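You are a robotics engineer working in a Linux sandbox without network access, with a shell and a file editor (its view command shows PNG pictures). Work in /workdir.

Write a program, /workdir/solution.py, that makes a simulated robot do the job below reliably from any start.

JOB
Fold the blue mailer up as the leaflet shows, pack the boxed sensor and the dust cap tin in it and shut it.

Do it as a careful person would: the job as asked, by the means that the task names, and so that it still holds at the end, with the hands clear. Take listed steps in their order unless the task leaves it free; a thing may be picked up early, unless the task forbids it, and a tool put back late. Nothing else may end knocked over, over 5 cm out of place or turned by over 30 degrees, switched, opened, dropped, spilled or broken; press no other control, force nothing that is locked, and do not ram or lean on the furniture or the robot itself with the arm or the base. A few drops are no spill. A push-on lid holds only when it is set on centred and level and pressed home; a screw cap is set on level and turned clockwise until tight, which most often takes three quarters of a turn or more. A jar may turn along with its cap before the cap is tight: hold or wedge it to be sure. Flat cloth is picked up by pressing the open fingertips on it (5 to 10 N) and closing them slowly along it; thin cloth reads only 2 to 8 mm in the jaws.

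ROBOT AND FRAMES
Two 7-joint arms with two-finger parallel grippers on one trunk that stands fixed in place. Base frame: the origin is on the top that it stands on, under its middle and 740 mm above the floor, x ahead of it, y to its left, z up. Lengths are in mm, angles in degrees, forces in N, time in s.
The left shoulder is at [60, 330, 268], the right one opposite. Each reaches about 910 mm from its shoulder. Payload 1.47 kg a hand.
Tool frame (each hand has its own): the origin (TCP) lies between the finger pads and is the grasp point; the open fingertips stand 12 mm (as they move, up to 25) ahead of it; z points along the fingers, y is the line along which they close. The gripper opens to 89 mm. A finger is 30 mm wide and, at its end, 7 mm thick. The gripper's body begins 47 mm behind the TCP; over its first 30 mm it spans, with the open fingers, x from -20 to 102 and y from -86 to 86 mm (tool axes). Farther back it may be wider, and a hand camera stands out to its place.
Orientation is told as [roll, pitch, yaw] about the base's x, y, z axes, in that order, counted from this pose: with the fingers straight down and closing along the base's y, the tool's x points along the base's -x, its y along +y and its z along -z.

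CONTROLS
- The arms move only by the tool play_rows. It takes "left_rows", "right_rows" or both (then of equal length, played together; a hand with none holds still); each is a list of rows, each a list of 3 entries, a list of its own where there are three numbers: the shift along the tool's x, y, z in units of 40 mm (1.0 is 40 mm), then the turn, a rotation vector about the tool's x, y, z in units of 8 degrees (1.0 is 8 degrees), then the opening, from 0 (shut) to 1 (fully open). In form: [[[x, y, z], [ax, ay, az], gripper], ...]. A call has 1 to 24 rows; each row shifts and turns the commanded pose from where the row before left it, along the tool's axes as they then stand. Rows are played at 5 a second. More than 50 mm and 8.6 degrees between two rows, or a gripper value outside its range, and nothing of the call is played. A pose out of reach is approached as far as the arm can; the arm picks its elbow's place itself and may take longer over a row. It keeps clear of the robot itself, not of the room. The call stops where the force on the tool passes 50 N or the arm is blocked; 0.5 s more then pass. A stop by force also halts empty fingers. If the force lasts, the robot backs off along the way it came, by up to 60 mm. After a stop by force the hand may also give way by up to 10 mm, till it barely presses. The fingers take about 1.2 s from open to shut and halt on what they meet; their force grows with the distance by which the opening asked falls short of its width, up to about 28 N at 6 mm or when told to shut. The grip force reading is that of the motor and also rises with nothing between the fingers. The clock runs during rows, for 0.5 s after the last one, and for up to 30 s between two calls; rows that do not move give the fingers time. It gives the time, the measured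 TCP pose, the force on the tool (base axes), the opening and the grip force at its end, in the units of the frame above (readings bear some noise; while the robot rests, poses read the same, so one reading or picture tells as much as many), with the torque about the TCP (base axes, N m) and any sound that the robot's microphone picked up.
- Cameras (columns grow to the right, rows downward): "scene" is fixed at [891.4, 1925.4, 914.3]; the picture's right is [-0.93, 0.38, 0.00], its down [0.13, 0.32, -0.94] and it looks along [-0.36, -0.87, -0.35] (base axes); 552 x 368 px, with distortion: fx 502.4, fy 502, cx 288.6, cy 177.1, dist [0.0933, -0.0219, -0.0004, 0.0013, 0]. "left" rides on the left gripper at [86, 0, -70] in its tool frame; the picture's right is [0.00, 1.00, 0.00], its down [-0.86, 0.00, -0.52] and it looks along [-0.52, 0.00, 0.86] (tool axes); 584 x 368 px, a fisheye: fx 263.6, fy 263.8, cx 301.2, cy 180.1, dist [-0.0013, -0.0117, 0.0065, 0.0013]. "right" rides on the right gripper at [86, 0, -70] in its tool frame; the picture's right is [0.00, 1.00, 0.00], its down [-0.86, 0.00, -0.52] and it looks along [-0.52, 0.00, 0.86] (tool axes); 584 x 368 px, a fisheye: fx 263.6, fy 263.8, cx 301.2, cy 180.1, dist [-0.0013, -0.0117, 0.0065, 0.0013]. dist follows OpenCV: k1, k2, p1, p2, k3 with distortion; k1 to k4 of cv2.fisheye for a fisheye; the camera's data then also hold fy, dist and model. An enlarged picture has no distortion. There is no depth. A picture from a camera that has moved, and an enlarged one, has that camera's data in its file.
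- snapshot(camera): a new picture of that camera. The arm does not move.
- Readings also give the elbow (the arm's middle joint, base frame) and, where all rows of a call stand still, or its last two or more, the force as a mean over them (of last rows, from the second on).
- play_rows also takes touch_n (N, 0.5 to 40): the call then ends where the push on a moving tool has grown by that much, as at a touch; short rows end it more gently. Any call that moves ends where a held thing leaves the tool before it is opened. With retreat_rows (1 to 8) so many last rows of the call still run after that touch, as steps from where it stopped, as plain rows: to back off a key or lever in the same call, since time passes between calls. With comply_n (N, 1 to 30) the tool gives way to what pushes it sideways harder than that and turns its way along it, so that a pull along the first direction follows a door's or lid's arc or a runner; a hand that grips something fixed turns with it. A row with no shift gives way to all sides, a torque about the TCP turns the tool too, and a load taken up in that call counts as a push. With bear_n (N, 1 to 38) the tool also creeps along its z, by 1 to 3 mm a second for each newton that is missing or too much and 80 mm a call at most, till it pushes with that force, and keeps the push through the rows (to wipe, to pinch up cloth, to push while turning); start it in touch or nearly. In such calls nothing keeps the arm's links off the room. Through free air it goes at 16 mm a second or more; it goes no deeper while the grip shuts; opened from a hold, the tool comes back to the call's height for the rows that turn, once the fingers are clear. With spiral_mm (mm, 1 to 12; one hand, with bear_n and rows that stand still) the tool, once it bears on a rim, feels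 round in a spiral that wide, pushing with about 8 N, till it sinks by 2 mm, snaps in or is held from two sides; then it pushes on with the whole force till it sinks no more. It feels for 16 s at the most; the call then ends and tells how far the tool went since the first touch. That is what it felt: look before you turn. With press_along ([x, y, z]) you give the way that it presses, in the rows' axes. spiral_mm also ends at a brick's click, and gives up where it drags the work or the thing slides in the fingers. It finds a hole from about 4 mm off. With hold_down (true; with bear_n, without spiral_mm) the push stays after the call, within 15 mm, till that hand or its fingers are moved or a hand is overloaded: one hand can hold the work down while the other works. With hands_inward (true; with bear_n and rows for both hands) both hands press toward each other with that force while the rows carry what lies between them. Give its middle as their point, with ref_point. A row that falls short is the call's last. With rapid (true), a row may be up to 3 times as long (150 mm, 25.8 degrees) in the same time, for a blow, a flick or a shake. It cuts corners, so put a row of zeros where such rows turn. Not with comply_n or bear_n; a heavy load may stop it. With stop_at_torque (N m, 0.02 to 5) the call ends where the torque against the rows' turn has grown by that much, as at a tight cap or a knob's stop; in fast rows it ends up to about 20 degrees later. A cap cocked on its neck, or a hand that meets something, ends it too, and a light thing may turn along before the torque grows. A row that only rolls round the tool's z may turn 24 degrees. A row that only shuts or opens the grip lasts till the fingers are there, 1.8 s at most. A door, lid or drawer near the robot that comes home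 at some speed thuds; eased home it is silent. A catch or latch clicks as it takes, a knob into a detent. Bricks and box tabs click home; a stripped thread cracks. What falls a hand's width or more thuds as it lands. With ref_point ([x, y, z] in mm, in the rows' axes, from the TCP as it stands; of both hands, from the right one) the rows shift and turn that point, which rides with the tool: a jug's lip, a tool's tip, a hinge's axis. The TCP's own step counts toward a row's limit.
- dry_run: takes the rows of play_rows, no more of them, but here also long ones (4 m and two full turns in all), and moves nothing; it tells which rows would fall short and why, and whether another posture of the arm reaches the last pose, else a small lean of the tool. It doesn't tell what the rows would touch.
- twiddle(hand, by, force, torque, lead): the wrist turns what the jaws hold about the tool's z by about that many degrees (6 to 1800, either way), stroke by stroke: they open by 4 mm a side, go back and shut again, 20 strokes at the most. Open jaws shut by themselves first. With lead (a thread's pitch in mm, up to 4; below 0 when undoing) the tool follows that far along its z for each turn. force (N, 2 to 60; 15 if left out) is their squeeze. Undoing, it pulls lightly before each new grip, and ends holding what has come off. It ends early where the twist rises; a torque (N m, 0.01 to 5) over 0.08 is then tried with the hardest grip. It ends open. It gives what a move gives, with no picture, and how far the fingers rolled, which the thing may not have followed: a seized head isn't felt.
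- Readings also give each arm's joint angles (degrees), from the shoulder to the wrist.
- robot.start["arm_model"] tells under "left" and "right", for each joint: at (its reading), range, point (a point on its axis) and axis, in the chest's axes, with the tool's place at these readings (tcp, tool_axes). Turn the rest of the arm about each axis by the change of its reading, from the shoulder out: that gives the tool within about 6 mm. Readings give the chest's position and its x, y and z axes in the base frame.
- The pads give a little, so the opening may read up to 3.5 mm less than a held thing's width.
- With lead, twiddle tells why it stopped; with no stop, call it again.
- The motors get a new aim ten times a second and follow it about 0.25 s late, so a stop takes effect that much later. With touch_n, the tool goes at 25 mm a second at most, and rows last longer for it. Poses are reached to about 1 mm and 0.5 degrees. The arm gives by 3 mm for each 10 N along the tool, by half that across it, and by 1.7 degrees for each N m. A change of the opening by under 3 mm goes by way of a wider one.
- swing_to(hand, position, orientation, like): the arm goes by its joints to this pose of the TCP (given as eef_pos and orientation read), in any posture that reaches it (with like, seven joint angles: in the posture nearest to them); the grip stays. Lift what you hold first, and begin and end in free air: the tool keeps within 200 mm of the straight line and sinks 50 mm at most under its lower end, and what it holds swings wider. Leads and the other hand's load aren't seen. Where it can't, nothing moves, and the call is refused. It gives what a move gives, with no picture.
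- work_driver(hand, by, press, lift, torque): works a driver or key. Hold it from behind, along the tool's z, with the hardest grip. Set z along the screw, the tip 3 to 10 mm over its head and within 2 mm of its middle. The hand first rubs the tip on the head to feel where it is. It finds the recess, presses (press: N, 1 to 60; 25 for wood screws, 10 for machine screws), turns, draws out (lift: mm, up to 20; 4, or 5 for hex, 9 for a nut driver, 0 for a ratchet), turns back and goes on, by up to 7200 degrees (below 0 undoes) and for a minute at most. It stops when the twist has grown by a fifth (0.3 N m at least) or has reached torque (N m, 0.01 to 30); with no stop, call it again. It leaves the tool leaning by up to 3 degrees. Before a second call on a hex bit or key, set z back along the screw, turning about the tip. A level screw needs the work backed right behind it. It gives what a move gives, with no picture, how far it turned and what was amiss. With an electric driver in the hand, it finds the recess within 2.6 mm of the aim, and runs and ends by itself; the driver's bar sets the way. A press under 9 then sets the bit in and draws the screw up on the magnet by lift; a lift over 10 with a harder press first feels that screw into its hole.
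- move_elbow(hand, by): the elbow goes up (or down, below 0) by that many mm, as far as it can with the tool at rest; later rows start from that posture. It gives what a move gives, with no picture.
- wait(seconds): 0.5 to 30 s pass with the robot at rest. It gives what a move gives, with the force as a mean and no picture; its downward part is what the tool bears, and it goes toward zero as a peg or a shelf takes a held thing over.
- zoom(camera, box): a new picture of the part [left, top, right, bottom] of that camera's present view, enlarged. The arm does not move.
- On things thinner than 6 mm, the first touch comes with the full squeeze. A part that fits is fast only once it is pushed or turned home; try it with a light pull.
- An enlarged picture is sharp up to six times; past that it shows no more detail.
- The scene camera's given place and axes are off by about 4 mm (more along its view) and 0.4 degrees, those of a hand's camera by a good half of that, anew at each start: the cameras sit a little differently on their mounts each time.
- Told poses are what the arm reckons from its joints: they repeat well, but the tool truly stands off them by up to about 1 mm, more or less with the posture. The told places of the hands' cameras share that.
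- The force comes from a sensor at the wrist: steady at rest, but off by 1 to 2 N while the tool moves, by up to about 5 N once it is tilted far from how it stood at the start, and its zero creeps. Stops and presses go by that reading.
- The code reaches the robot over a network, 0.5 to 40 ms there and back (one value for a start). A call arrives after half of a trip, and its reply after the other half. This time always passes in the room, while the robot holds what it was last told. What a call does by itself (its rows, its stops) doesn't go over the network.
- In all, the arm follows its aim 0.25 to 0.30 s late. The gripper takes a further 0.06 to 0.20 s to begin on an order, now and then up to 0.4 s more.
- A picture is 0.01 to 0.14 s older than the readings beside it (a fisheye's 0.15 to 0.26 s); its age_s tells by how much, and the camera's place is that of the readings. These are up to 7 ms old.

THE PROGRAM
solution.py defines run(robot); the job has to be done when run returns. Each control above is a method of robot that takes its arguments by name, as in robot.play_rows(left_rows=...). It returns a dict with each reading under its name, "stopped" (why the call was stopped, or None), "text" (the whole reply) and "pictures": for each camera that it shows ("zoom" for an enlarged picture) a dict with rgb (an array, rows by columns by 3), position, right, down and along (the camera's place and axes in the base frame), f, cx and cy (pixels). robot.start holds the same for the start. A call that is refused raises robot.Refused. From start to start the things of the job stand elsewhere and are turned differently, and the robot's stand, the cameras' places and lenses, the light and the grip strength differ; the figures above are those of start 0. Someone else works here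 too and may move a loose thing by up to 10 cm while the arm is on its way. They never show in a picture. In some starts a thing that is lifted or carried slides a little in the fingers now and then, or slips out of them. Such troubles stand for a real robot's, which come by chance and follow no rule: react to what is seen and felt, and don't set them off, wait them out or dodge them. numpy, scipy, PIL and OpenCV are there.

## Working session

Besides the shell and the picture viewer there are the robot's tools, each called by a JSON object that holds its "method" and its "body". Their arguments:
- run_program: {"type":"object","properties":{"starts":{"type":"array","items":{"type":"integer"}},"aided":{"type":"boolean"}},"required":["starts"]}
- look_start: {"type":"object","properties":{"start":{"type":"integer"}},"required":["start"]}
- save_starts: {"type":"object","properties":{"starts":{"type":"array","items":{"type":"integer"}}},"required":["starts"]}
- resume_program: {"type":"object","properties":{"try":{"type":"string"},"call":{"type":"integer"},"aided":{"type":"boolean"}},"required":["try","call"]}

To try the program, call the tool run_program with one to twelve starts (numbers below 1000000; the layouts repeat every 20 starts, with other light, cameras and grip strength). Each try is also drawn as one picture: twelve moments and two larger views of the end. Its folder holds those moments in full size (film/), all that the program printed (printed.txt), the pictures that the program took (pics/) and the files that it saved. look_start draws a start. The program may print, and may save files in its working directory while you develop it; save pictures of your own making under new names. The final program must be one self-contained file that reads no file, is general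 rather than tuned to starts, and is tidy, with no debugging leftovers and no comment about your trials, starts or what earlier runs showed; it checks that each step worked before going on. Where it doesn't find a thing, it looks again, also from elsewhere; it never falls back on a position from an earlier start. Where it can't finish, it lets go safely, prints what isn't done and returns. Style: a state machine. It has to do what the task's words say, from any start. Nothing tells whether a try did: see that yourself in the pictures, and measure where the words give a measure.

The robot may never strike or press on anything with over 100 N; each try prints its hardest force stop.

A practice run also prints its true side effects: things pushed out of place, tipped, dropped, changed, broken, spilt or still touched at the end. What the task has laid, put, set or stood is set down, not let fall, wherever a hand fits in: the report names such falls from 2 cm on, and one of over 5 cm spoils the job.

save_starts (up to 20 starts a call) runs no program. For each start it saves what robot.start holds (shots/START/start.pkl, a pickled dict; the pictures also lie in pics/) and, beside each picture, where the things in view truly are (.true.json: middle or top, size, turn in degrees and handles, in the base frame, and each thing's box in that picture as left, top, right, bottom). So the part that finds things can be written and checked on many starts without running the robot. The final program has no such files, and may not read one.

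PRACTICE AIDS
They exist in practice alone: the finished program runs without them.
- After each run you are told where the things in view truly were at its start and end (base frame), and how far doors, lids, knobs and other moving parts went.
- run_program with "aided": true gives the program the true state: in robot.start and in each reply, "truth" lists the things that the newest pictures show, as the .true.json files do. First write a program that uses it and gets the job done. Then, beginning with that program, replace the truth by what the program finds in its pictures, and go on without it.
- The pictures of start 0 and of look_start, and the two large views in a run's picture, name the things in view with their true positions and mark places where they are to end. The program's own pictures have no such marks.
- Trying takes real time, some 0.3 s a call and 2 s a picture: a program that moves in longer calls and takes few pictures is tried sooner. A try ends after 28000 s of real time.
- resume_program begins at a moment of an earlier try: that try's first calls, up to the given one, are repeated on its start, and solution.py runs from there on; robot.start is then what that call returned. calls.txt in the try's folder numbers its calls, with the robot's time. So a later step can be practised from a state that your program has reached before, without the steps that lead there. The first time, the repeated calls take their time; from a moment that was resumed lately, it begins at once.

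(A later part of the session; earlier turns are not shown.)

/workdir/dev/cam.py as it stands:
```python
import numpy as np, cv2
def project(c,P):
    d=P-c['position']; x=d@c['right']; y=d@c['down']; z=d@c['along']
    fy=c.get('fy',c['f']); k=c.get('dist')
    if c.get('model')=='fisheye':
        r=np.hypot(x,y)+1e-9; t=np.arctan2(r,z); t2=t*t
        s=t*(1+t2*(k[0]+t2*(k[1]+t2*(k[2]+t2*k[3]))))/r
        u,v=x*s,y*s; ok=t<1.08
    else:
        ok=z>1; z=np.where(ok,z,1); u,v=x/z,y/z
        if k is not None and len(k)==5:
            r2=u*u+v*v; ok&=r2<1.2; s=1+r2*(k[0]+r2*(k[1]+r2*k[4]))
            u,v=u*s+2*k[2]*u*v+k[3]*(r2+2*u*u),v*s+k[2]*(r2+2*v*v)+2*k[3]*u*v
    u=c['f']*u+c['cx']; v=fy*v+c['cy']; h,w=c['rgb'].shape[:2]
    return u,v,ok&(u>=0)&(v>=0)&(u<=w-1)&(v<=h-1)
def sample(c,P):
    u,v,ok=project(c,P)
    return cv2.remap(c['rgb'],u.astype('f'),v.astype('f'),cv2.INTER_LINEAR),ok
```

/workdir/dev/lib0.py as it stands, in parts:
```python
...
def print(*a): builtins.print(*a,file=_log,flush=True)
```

```bash
cd /workdir; ls -la --time-style=full-iso runs/015_start5 runs/015_start5/pics | head -30; head -20 runs/015_start5/calls.txt | cut -c1-200; tail -5 runs/015_start5/calls.txt | cut -c1-200; cat runs/015_start5/printed.txt | head; ls /tmp/bash_jobs.*/ -lt --time-style=full-iso | head -5
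```

```text
runs/015_start5:
total 1448
drwxr-xr-x  4 agent agent    4096 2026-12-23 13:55:25.132623598 +0000 .
drwxr-xr-x 16 agent agent    4096 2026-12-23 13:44:56.796597096 +0000 ..
-rw-r--r--  1 agent agent    3083 1970-01-01 00:00:00.000000000 +0000 calls.txt
drwxr-xr-x  2 agent agent    4096 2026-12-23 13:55:25.104623597 +0000 film
-rw-r--r--  1 agent agent 1442534 1970-01-01 00:00:00.000000000 +0000 film.png
-rw-r--r--  1 agent agent    2027 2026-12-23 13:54:53.364622259 +0000 log.txt
drwxr-xr-x  2 agent agent    4096 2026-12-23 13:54:53.359963692 +0000 pics
-rw-r--r--  1 agent agent       0 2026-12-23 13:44:57.363212672 +0000 printed.txt
-rw-r--r--  1 agent agent    8352 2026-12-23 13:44:56.809413126 +0000 solution.py

runs/015_start5/pics:
total 6728
drwxr-xr-x 2 agent agent   4096 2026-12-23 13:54:53.359963692 +0000 .
drwxr-xr-x 4 agent agent   4096 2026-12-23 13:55:25.132623598 +0000 ..
-rw-r--r-- 1 agent agent    272 1970-01-01 00:00:00.000000000 +0000 107_scene.json
-rw-r--r-- 1 agent agent 320872 1970-01-01 00:00:00.000000000 +0000 107_scene.png
-rw-r--r-- 1 agent agent    272 1970-01-01 00:00:00.000000000 +0000 108_scene.json
-rw-r--r-- 1 agent agent 320841 1970-01-01 00:00:00.000000000 +0000 108_scene.png
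-rw-r--r-- 1 agent agent    271 1970-01-01 00:00:00.000000000 +0000 110_scene.json
-rw-r--r-- 1 agent agent 320946 1970-01-01 00:00:00.000000000 +0000 110_scene.png
-rw-r--r-- 1 agent agent    272 1970-01-01 00:00:00.000000000 +0000 117_scene.json
-rw-r--r-- 1 agent agent 320867 1970-01-01 00:00:00.000000000 +0000 117_scene.png
-rw-r--r-- 1 agent agent    272 1970-01-01 00:00:00.000000000 +0000 120_scene.json
-rw-r--r-- 1 agent agent 320358 1970-01-01 00:00:00.000000000 +0000 120_scene.png
-rw-r--r-- 1 agent agent    272 1970-01-01 00:00:00.000000000 +0000 123_scene.json
-rw-r--r-- 1 agent agent 320819 1970-01-01 00:00:00.000000000 +0000 123_scene.png
-rw-r--r-- 1 agent agent    271 1970-01-01 00:00:00.000000000 +0000 126_scene.json
-rw-r--r-- 1 agent agent 320648 1970-01-01 00:00:00.000000000 +0000 126_scene.png
1 5.2 s swing_to
2 6.2 s play_rows
3 7.3 s play_rows
4 8.3 s play_rows
5 10.1 s play_rows
6 11.7 s play_rows
7 11.7 s snapshot
8 12.5 s play_rows
9 13.3 s play_rows
10 14.5 s play_rows
11 15.4 s play_rows
12 17.2 s play_rows
13 18.4 s play_rows
14 18.4 s snapshot
15 19.2 s play_rows
16 20.0 s play_rows
17 21.2 s play_rows
18 22.1 s play_rows
19 23.9 s play_rows
20 28.5 s play_rows
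148 390.5 s play_rows
149 390.6 s snapshot
150 421.1 s wait
151 422.1 s play_rows
152 422.1 s snapshot
total 4
drwx------ 2 agent agent 4096 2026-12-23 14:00:34.052636628 +0000 704c99f06099
```

View /workdir/runs/003_start19/pics/015_zoom.png

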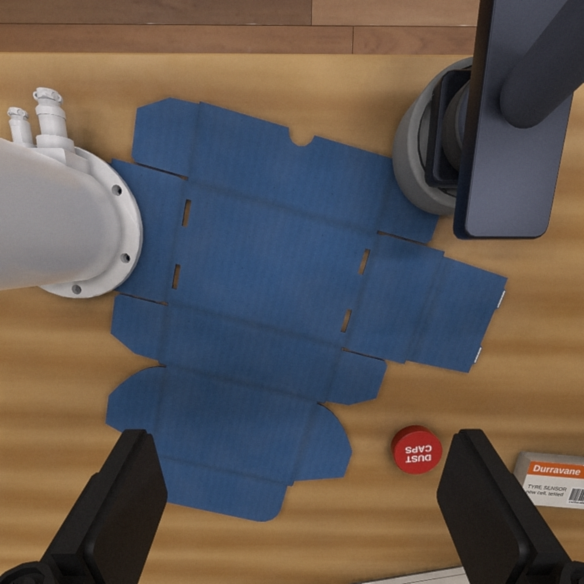

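View /workdir/pics/grip.png

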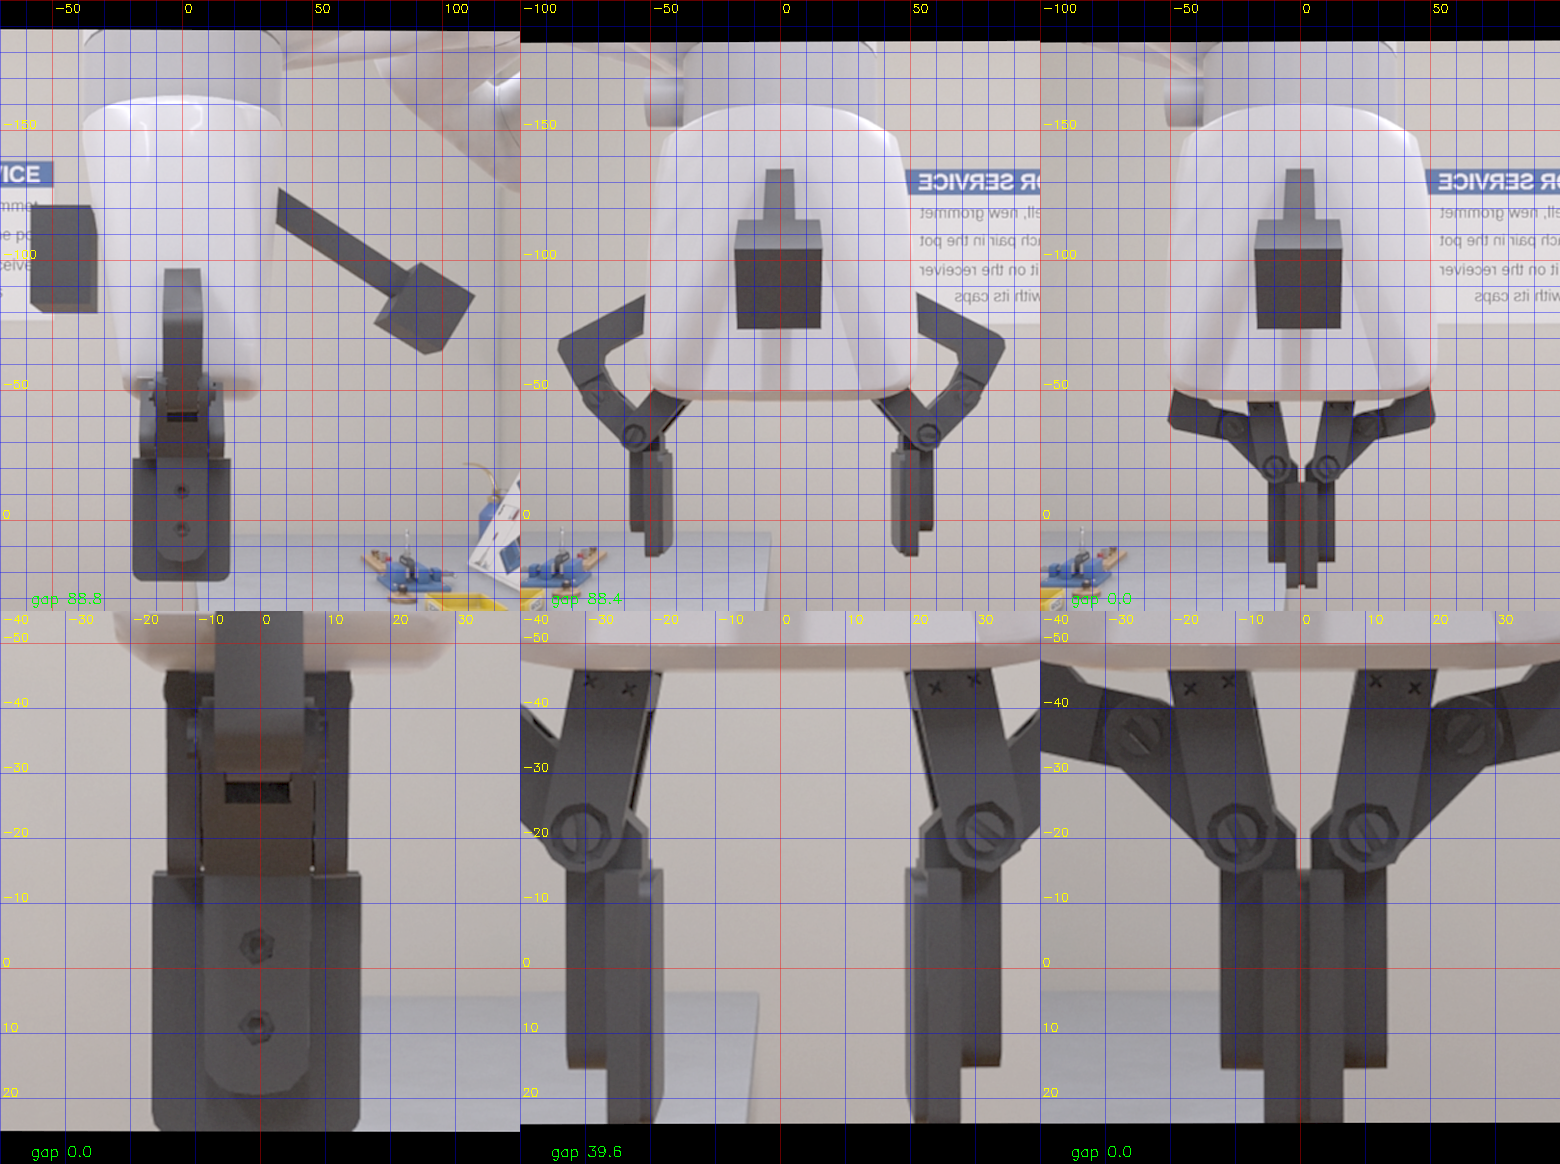

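```bash
cd /workdir && cat runs/003_start19/pics/015_zoom.json; ls runs/003_start19/pics runs/004_start6/pics | head -60; cat dev/ortho_all.py; ls pics; python3 -c "
import json
d=json.load(open('shots/6/pics/000_left.true.json'))
for t in (d['things'] if isinstance(d,dict) else d): print(t)
" | cut -c1-420 | head -24
```

```text
{"position": [85.2, -131.3, 349.6], "right": [-0.0045, 1.0, -0.0001], "down": [0.9595, 0.0043, 0.282], "along": [0.282, 0.0011, -0.9595], "f": 367.3, "cx": 295.0, "cy": 364.7, "age_s": 0.18}runs/003_start19/pics:
000_left.json
000_left.png
000_right.json
000_right.png
000_scene.json
000_scene.png
003_right.json
003_right.png
004_zoom.json
004_zoom.png
005_zoom.json
005_zoom.png
006_zoom.json
006_zoom.png
007_zoom.json
007_zoom.png
008_zoom.json
008_zoom.png
009_zoom.json
009_zoom.png
010_zoom.json
010_zoom.png
011_zoom.json
011_zoom.png
012_zoom.json
012_zoom.png
014_right.json
014_right.png
015_zoom.json
015_zoom.png

runs/004_start6/pics:
000_left.json
000_left.png
000_right.json
000_right.png
000_scene.json
000_scene.png
012_scene.json
012_scene.png
013_right.json
013_right.png
014_left.json
014_left.png
import sys,pickle; sys.path.insert(0,'dev')
from cam import *
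S=3.4
xs=np.arange(750,-250,-S); ys=np.arange(700,-700,-S)
Y,X=np.meshgrid(ys,xs); P=np.dstack([X,Y,0*X])
tiles=[]
for i in range(20):
    st=pickle.load(open(f'shots/{i}/start.pkl','rb')); im=np.zeros(P.shape,'u1')
    for n in ('scene','left','right'):
        c=st['pictures'][n]; a,ok=sample(c,P)
        if n!='scene': ok&=project(c,P)[1]<215
        im[ok]=a[ok]
    for x in range(-200,800,100):
        r=int((750-x)/S); im[r,::3]=(255,255,255) if x in(0,400) else (0,0,0)
    for y in range(-600,700,200):
        r=int((700-y)/S); im[::3,r]=(255,255,255) if y==0 else (0,0,0)
    cv2.putText(im,str(i),(5,22),0,0.8,(0,255,0),2); tiles.append(im)
cv2.imwrite('pics/v.png',np.vstack([np.hstack(tiles[r*4:r*4+4]) for r in range(5)])[...,::-1])
all_scene.png
grip.png
leaflet.png
v.png
{'name': 'blue mailer', 'centre': [211.0, 130.0, 2.0], 'size': [176.0, 107.0, 3.0], 'yaw': 90.0, 'tilt': 0, 'foot_top_z': [0.0, 3.0], 'box': [78, -116, 261, -4]}
{'name': 'boxed sensor', 'centre': [317.0, -60.0, 10.0], 'size': [80.0, 52.0, 20.0], 'yaw': 67.0, 'tilt': 0, 'foot_top_z': [0.0, 20.0], 'box': [28, -12, 104, 78]}
{'name': 'blue mailer inside', 'top': [207.0, 130.0, 3.0], 'size': [132.0, 80.0], 'yaw': 90.0}
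{'name': 'dust cap tin', 'centre': [302.0, -199.0, 9.0], 'size': [50.0, 50.0, 17.0], 'yaw': 39.0, 'tilt': 0, 'foot_top_z': [0.0, 17.0], 'box': [18, 32, 35, 66]}
{'name': 'blue mailer right front ear', 'centre': [293.0, 239.0, 2.0], 'handles': [[289.0, 257.0, 2.0]], 'moves': 'turns', 'axis': [1.0, 0.01, 0.0], 'pivot': [295.0, 216.0, 2.0], 'now': -0.0, 'shut_open': [90.0, 0.0], 'box': [237, -56, 292, -7]}
{'name': 'blue mailer front wall', 'centre': [295.0, 131.0, 2.0], 'moves': 'turns', 'axis': [0.01, -1.0, 0.0], 'pivot': [265.0, 131.0, 2.0], 'now': 0.0, 'shut_open': [90.0, 0.0], 'box': [98, -56, 254, 29]}
{'name': 'blue mailer right wall top', 'centre': [210.0, 283.0, 2.0], 'moves': 'turns', 'axis': [1.0, 0.01, 0.0], 'pivot': [210.0, 280.0, 2.0], 'now': 0.0, 'shut_open': [90.0, 0.0], 'box': [303, -118, 313, -60]}
{'name': 'blue mailer right outer wall', 'centre': [211.0, 249.0, 2.0], 'moves': 'turns', 'axis': [1.0, 0.01, 0.0], 'pivot': [211.0, 219.0, 2.0], 'now': -0.0, 'shut_open': [90.0, 0.0], 'box': [231, -118, 306, -51]}
{'name': 'blue mailer right inner wall', 'centre': [210.0, 317.0, 2.0], 'handles': [[210.0, 339.0, 2.0]], 'moves': 'turns', 'axis': [1.0, 0.01, 0.0], 'pivot': [210.0, 287.0, 2.0], 'now': 0.0, 'shut_open': [90.0, 0.0], 'box': [308, -118, 385, -53]}
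{'name': 'blue mailer left inner wall', 'centre': [212.0, -56.0, 2.0], 'handles': [[213.0, -78.0, 2.0]], 'moves': 'turns', 'axis': [-1.0, -0.01, 0.0], 'pivot': [212.0, -26.0, 2.0], 'now': 0.0, 'shut_open': [90.0, 0.0], 'box': [32, -80, 118, 20]}
{'name': 'blue mailer left front ear', 'centre': [295.0, 23.0, 2.0], 'handles': [[291.0, 5.0, 2.0]], 'moves': 'turns', 'axis': [-1.0, -0.01, 0.0], 'pivot': [297.0, 46.0, 2.0], 'now': -0.0, 'shut_open': [90.0, 0.0], 'box': [76, -26, 135, 36]}
{'name': 'blue mailer left wall top', 'centre': [212.0, -22.0, 2.0], 'moves': 'turns', 'axis': [-1.0, -0.01, 0.0], 'pivot': [212.0, -19.0, 2.0], 'now': 0.0, 'shut_open': [90.0, 0.0], 'box': [43, -81, 120, 13]}
{'name': 'blue mailer left outer wall', 'centre': [212.0, 11.0, 2.0], 'moves': 'turns', 'axis': [-1.0, -0.01, 0.0], 'pivot': [212.0, 42.0, 2.0], 'now': -0.0, 'shut_open': [90.0, 0.0], 'box': [45, -93, 153, 14]}
{'name': 'blue mailer right back ear', 'centre': [128.0, 238.0, 2.0], 'handles': [[132.0, 256.0, 2.0]], 'moves': 'turns', 'axis': [1.0, 0.01, 0.0], 'pivot': [126.0, 215.0, 2.0], 'now': 0.0, 'shut_open': [90.0, 0.0]}
{'name': 'blue mailer back wall', 'centre': [127.0, 130.0, 2.0], 'moves': 'turns', 'axis': [-0.01, 1.0, 0.0], 'pivot': [158.0, 130.0, 2.0], 'now': -0.0, 'shut_open': [90.0, 0.0]}
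{'name': 'blue mailer left back ear', 'centre': [129.0, 21.0, 2.0], 'handles': [[133.0, 4.0, 2.0]], 'moves': 'turns', 'axis': [-1.0, -0.01, 0.0], 'pivot': [127.0, 45.0, 2.0], 'now': 0.0, 'shut_open': [90.0, 0.0]}
```

```bash
cd /workdir && cat > dev/outline.py <<'E'
import sys,json; sys.path.insert(0,'dev')
from cam import *
def load(p):
    c={k:(np.array(v) if isinstance(v,list) else v) for k,v in json.load(open(p+'.json')).items()}
    c['rgb']=cv2.imread(p+'.png')[...,::-1].copy(); return c
if __name__=='__main__':
    c=load('runs/003_start19/pics/015_zoom')
    S=3.; xs=np.arange(-230,230,1/S); ys=np.arange(285,-130,-1/S); X,Y=np.meshgrid(xs,ys)
    a=np.radians(-104); P=np.dstack([97+X*np.cos(a)-Y*np.sin(a),-155+X*np.sin(a)+Y*np.cos(a),0*X+3])
    im,ok=sample(c,P); im=np.clip(im*1.4,0,255).astype('u1')
    for x in range(-220,230,20):
        i=int((x+230)*S); im[::6,i]=255 if x%100==0 else 170; cv2.putText(im,str(x),(i-14,14),0,0.4,(255,255,0),1)
    for y in range(-120,285,20):
        i=int((285-y)*S); im[i,::6]=255 if y%100==0 else 170; cv2.putText(im,str(y),(2,i+4),0,0.4,(255,255,0),1)
    cv2.imwrite('pics/o.png',im[...,::-1])
E
python3 dev/outline.py
```

```text
(no output)
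```

View /workdir/pics/o.png

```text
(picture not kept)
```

View /workdir/pics/v.png

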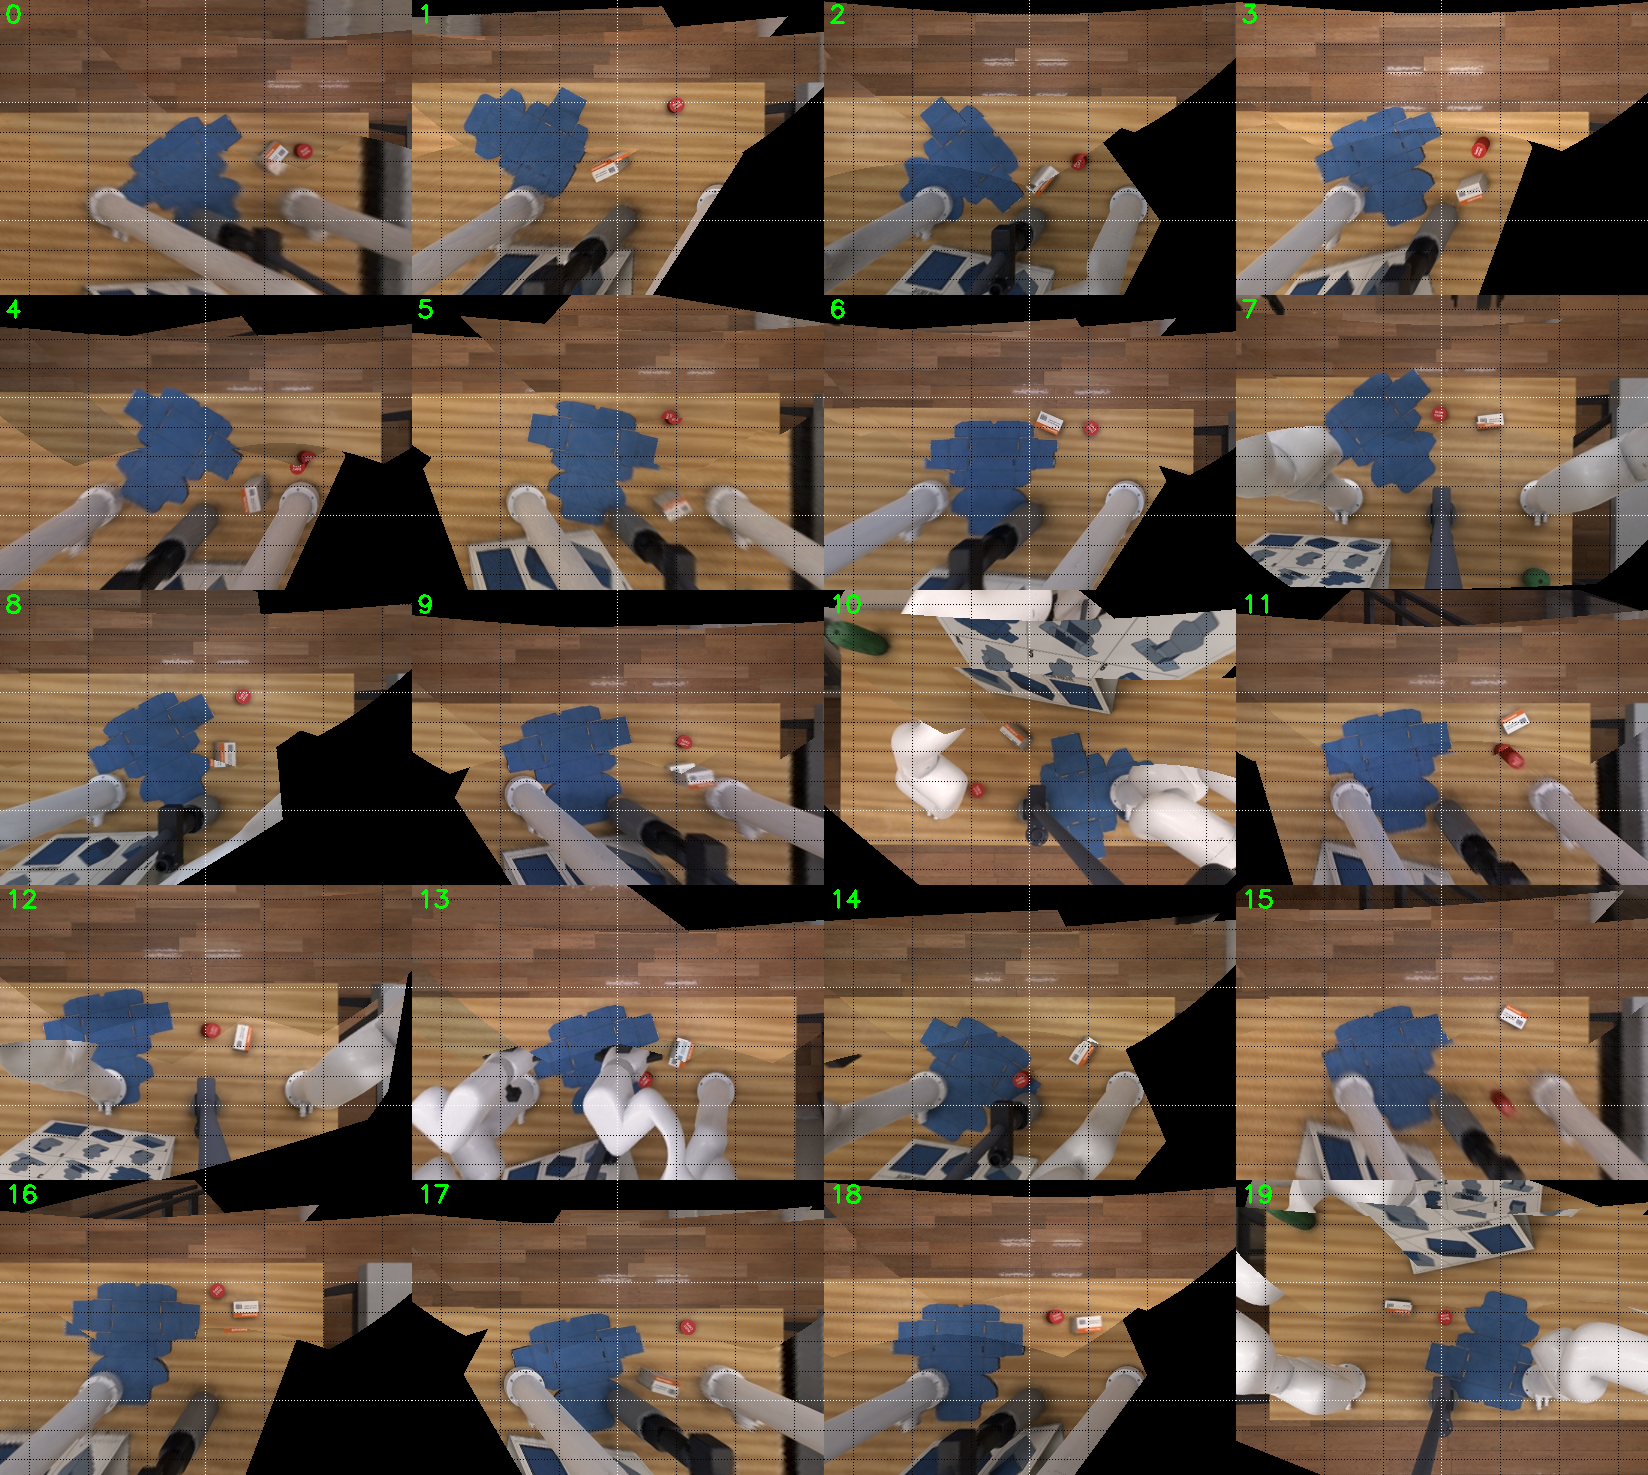

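```bash
cd /workdir && python3 -c "
import pickle,numpy as np
np.set_printoptions(precision=1,suppress=True,linewidth=200)
s=pickle.load(open('shots/6/start.pkl','rb'))
m=s['arm_model']['left']
for k in m: print(k,np.array(m[k]).tolist())
print([k for k in s])
import glob,json
for i in range(20):
    o={}
    for f in glob.glob(f'shots/{i}/pics/*.true.json'):
        d=json.load(open(f))
        for t in (d['things'] if isinstance(d,dict) else d):
            if not t['name'].startswith('blue mailer '): o[t['name']]=(t.get('centre'),t.get('yaw'))
    print(i,{k[:9]:v for k,v in sorted(o.items())})
"; cat dev/ws.py
```

```text
at [78.0, -29.71, -61.0, 127.67, -27.5, 70.1, -149.38]
range [[-175.0, 175.0], [-116.0, 118.0], [-175.0, 175.0], [-3.0, 181.0], [-175.0, 175.0], [-95.0, 178.0], [-175.0, 175.0]]
point [[60.0, 330.0, 0.0], [60.0, 330.0, 0.0], [29.8, 472.0, 254.5], [79.3, 460.0, 267.1], [394.9, 315.0, 215.1], [394.9, 315.0, 215.1], [460.3, 276.4, 118.1]]
axis [[0.0, 0.0, -1.0], [0.9781, 0.208, 0.0], [0.1031, -0.4848, -0.8685], [0.3162, 0.8439, -0.4335], [-0.8095, 0.4783, 0.3406], [0.5089, 0.8608, 0.0008], [-0.0001, -0.0008, 1.0]]
slides [False, False, False, False, False, False, False]
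tcp [460.3, 276.5, -31.7]
tool_axes [[-1.0, -0.0005, -0.0001], [-0.0005, 1.0, 0.0008], [0.0001, 0.0008, -1.0]]
['stopped', 'text', 't', 'left_eef_pos', 'left_orientation', 'left_force', 'left_torque', 'left_finger_gap', 'left_grasp_force', 'left_joint angles', 'left_elbow', 'right_eef_pos', 'right_orientation', 'right_force', 'right_torque', 'right_finger_gap', 'right_grasp_force', 'right_joint angles', 'right_elbow', 'chest position', 'chest axes', 'pictures', 'arm_model']
0 {'blue mail': ([199.0, 81.0, 2.0], 126.0), 'boxed sen': ([225.0, -218.0, 10.0], -41.0), 'dust cap ': ([240.0, -320.0, 9.0], -59.0)}
1 {'blue mail': ([243.0, 254.0, 2.0], -29.0), 'boxed sen': ([202.0, 22.0, 10.0], -65.0), 'dust cap ': ([389.0, -189.0, 9.0], -56.0)}
2 {'blue mail': ([223.0, 203.0, 2.0], 41.0), 'boxed sen': ([146.0, -41.0, 10.0], 140.0), 'dust cap ': ([209.0, -164.0, 9.0], -14.0)}
3 {'blue mail': ([244.0, 224.0, 2.0], 113.0), 'boxed sen': ([118.0, -109.0, 10.0], 110.0), 'dust cap ': ([254.0, -135.0, 9.0], 155.0)}
4 {'blue mail': ([285.0, 76.0, 2.0], 58.0), 'boxed sen': ([101.0, -189.0, 10.0], 11.0), 'dust cap ': ([199.0, -334.0, 9.0], -92.0)}
5 {'blue mail': ([261.0, 89.0, 2.0], 79.0), 'boxed sen': ([69.0, -140.0, 10.0], -63.0), 'dust cap ': ([336.0, -177.0, 9.0], 170.0)}
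6 {'blue mail': ([211.0, 130.0, 2.0], 90.0), 'boxed sen': ([317.0, -60.0, 10.0], 67.0), 'dust cap ': ([302.0, -199.0, 9.0], 39.0)}
7 {'blue mail': ([326.0, 239.0, 2.0], 129.0), 'boxed sen': ([319.0, -157.0, 10.0], 97.0), 'dust cap ': ([347.0, 10.0, 9.0], -101.0)}
8 {'blue mail': ([257.0, 184.0, 2.0], 118.0), 'boxed sen': ([191.0, -59.0, 10.0], 1.0), 'dust cap ': ([391.0, -120.0, 9.0], 144.0)}
9 {'blue mail': ([229.0, 176.0, 2.0], 104.0), 'boxed sen': ([134.0, -203.0, 10.0], 99.0), 'dust cap ': ([237.0, -219.0, 9.0], 64.0)}
10 {'blue mail': ([44.0, -161.0, 2.0], -167.0), 'boxed sen': ([250.0, 42.0, 10.0], -131.0), 'dust cap ': ([65.0, 183.0, 9.0], 28.0), 'leaflet': ([459.0, -83.0, 133.0], -101.0)}
11 {'blue mail': ([221.0, 192.0, 2.0], 100.0), 'boxed sen': ([306.0, -237.0, 10.0], -62.0), 'dust cap ': ([205.0, -197.0, 9.0], 150.0)}
12 {'blue mail': ([272.0, 335.0, 2.0], 100.0), 'boxed sen': ([227.0, -124.0, 10.0], 170.0), 'dust cap ': ([258.0, -5.0, 9.0], 157.0)}
13 {'blue mail': ([205.0, 85.0, 2.0], 107.0), 'boxed sen': ([188.0, -208.0, 10.0], 163.0), 'dust cap ': ([101.0, -92.0, 11.0], -47.0)}
14 {'blue mail': ([147.0, 163.0, 2.0], 59.0), 'boxed sen': ([189.0, -192.0, 10.0], 147.0), 'dust cap ': ([99.0, 9.0, 12.0], 115.0)}
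15 {'blue mail': ([201.0, 207.0, 2.0], 108.0), 'boxed sen': ([303.0, -236.0, 10.0], -118.0), 'dust cap ': ([36.0, -161.0, 9.0], 71.0)}
16 {'blue mail': ([284.0, 242.0, 2.0], 88.0), 'boxed sen': ([309.0, -129.0, 10.0], 92.0), 'dust cap ': ([371.0, -35.0, 9.0], 134.0)}
17 {'blue mail': ([172.0, 144.0, 2.0], 102.0), 'boxed sen': ([80.0, -102.0, 10.0], -107.0), 'dust cap ': ([258.0, -228.0, 9.0], 40.0)}
18 {'blue mail': ([216.0, 234.0, 2.0], 89.0), 'boxed sen': ([260.0, -192.0, 10.0], 95.0), 'dust cap ': ([285.0, -87.0, 9.0], -70.0)}
19 {'blue mail': ([97.0, -155.0, 2.0], -104.0), 'boxed sen': ([315.0, 148.0, 10.0], 85.0), 'dust cap ': ([279.0, -5.0, 9.0], -85.0), 'leaflet': ([567.0, -88.0, 133.0], -78.0)}
import pickle
st=pickle.load(open('shots/0/start.pkl','rb')); a=Arm(st,'left'); t0=time.time()
for tip in (A(230,0,30),A(230,80,30),A(230,-80,30),A(300,0,30)):
  print('tip',tip,' lean azimuth (0 = body toward +x, 90 = toward +y); best score over camera roll')
  print('   ',*[f'{az:4d}' for az in range(-180,180,30)])
  for tilt in (20,35,50,65,80):
    row=[]
    for az in range(-180,180,30):
        z=-A(sd(tilt)*cd(az),sd(tilt)*sd(az),cd(tilt)); R=tool(z,(0,0,1)); sc=[]
        for roll in (0,90,-90):
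            q,s=a.all(tip-25*z,R@Rz(roll),n=32); sc.append(s[0] if len(s) else -99)
        row.append(max(sc))
    print(tilt,' ',*[f'{v:4.0f}' for v in row])
print(time.time()-t0)
```

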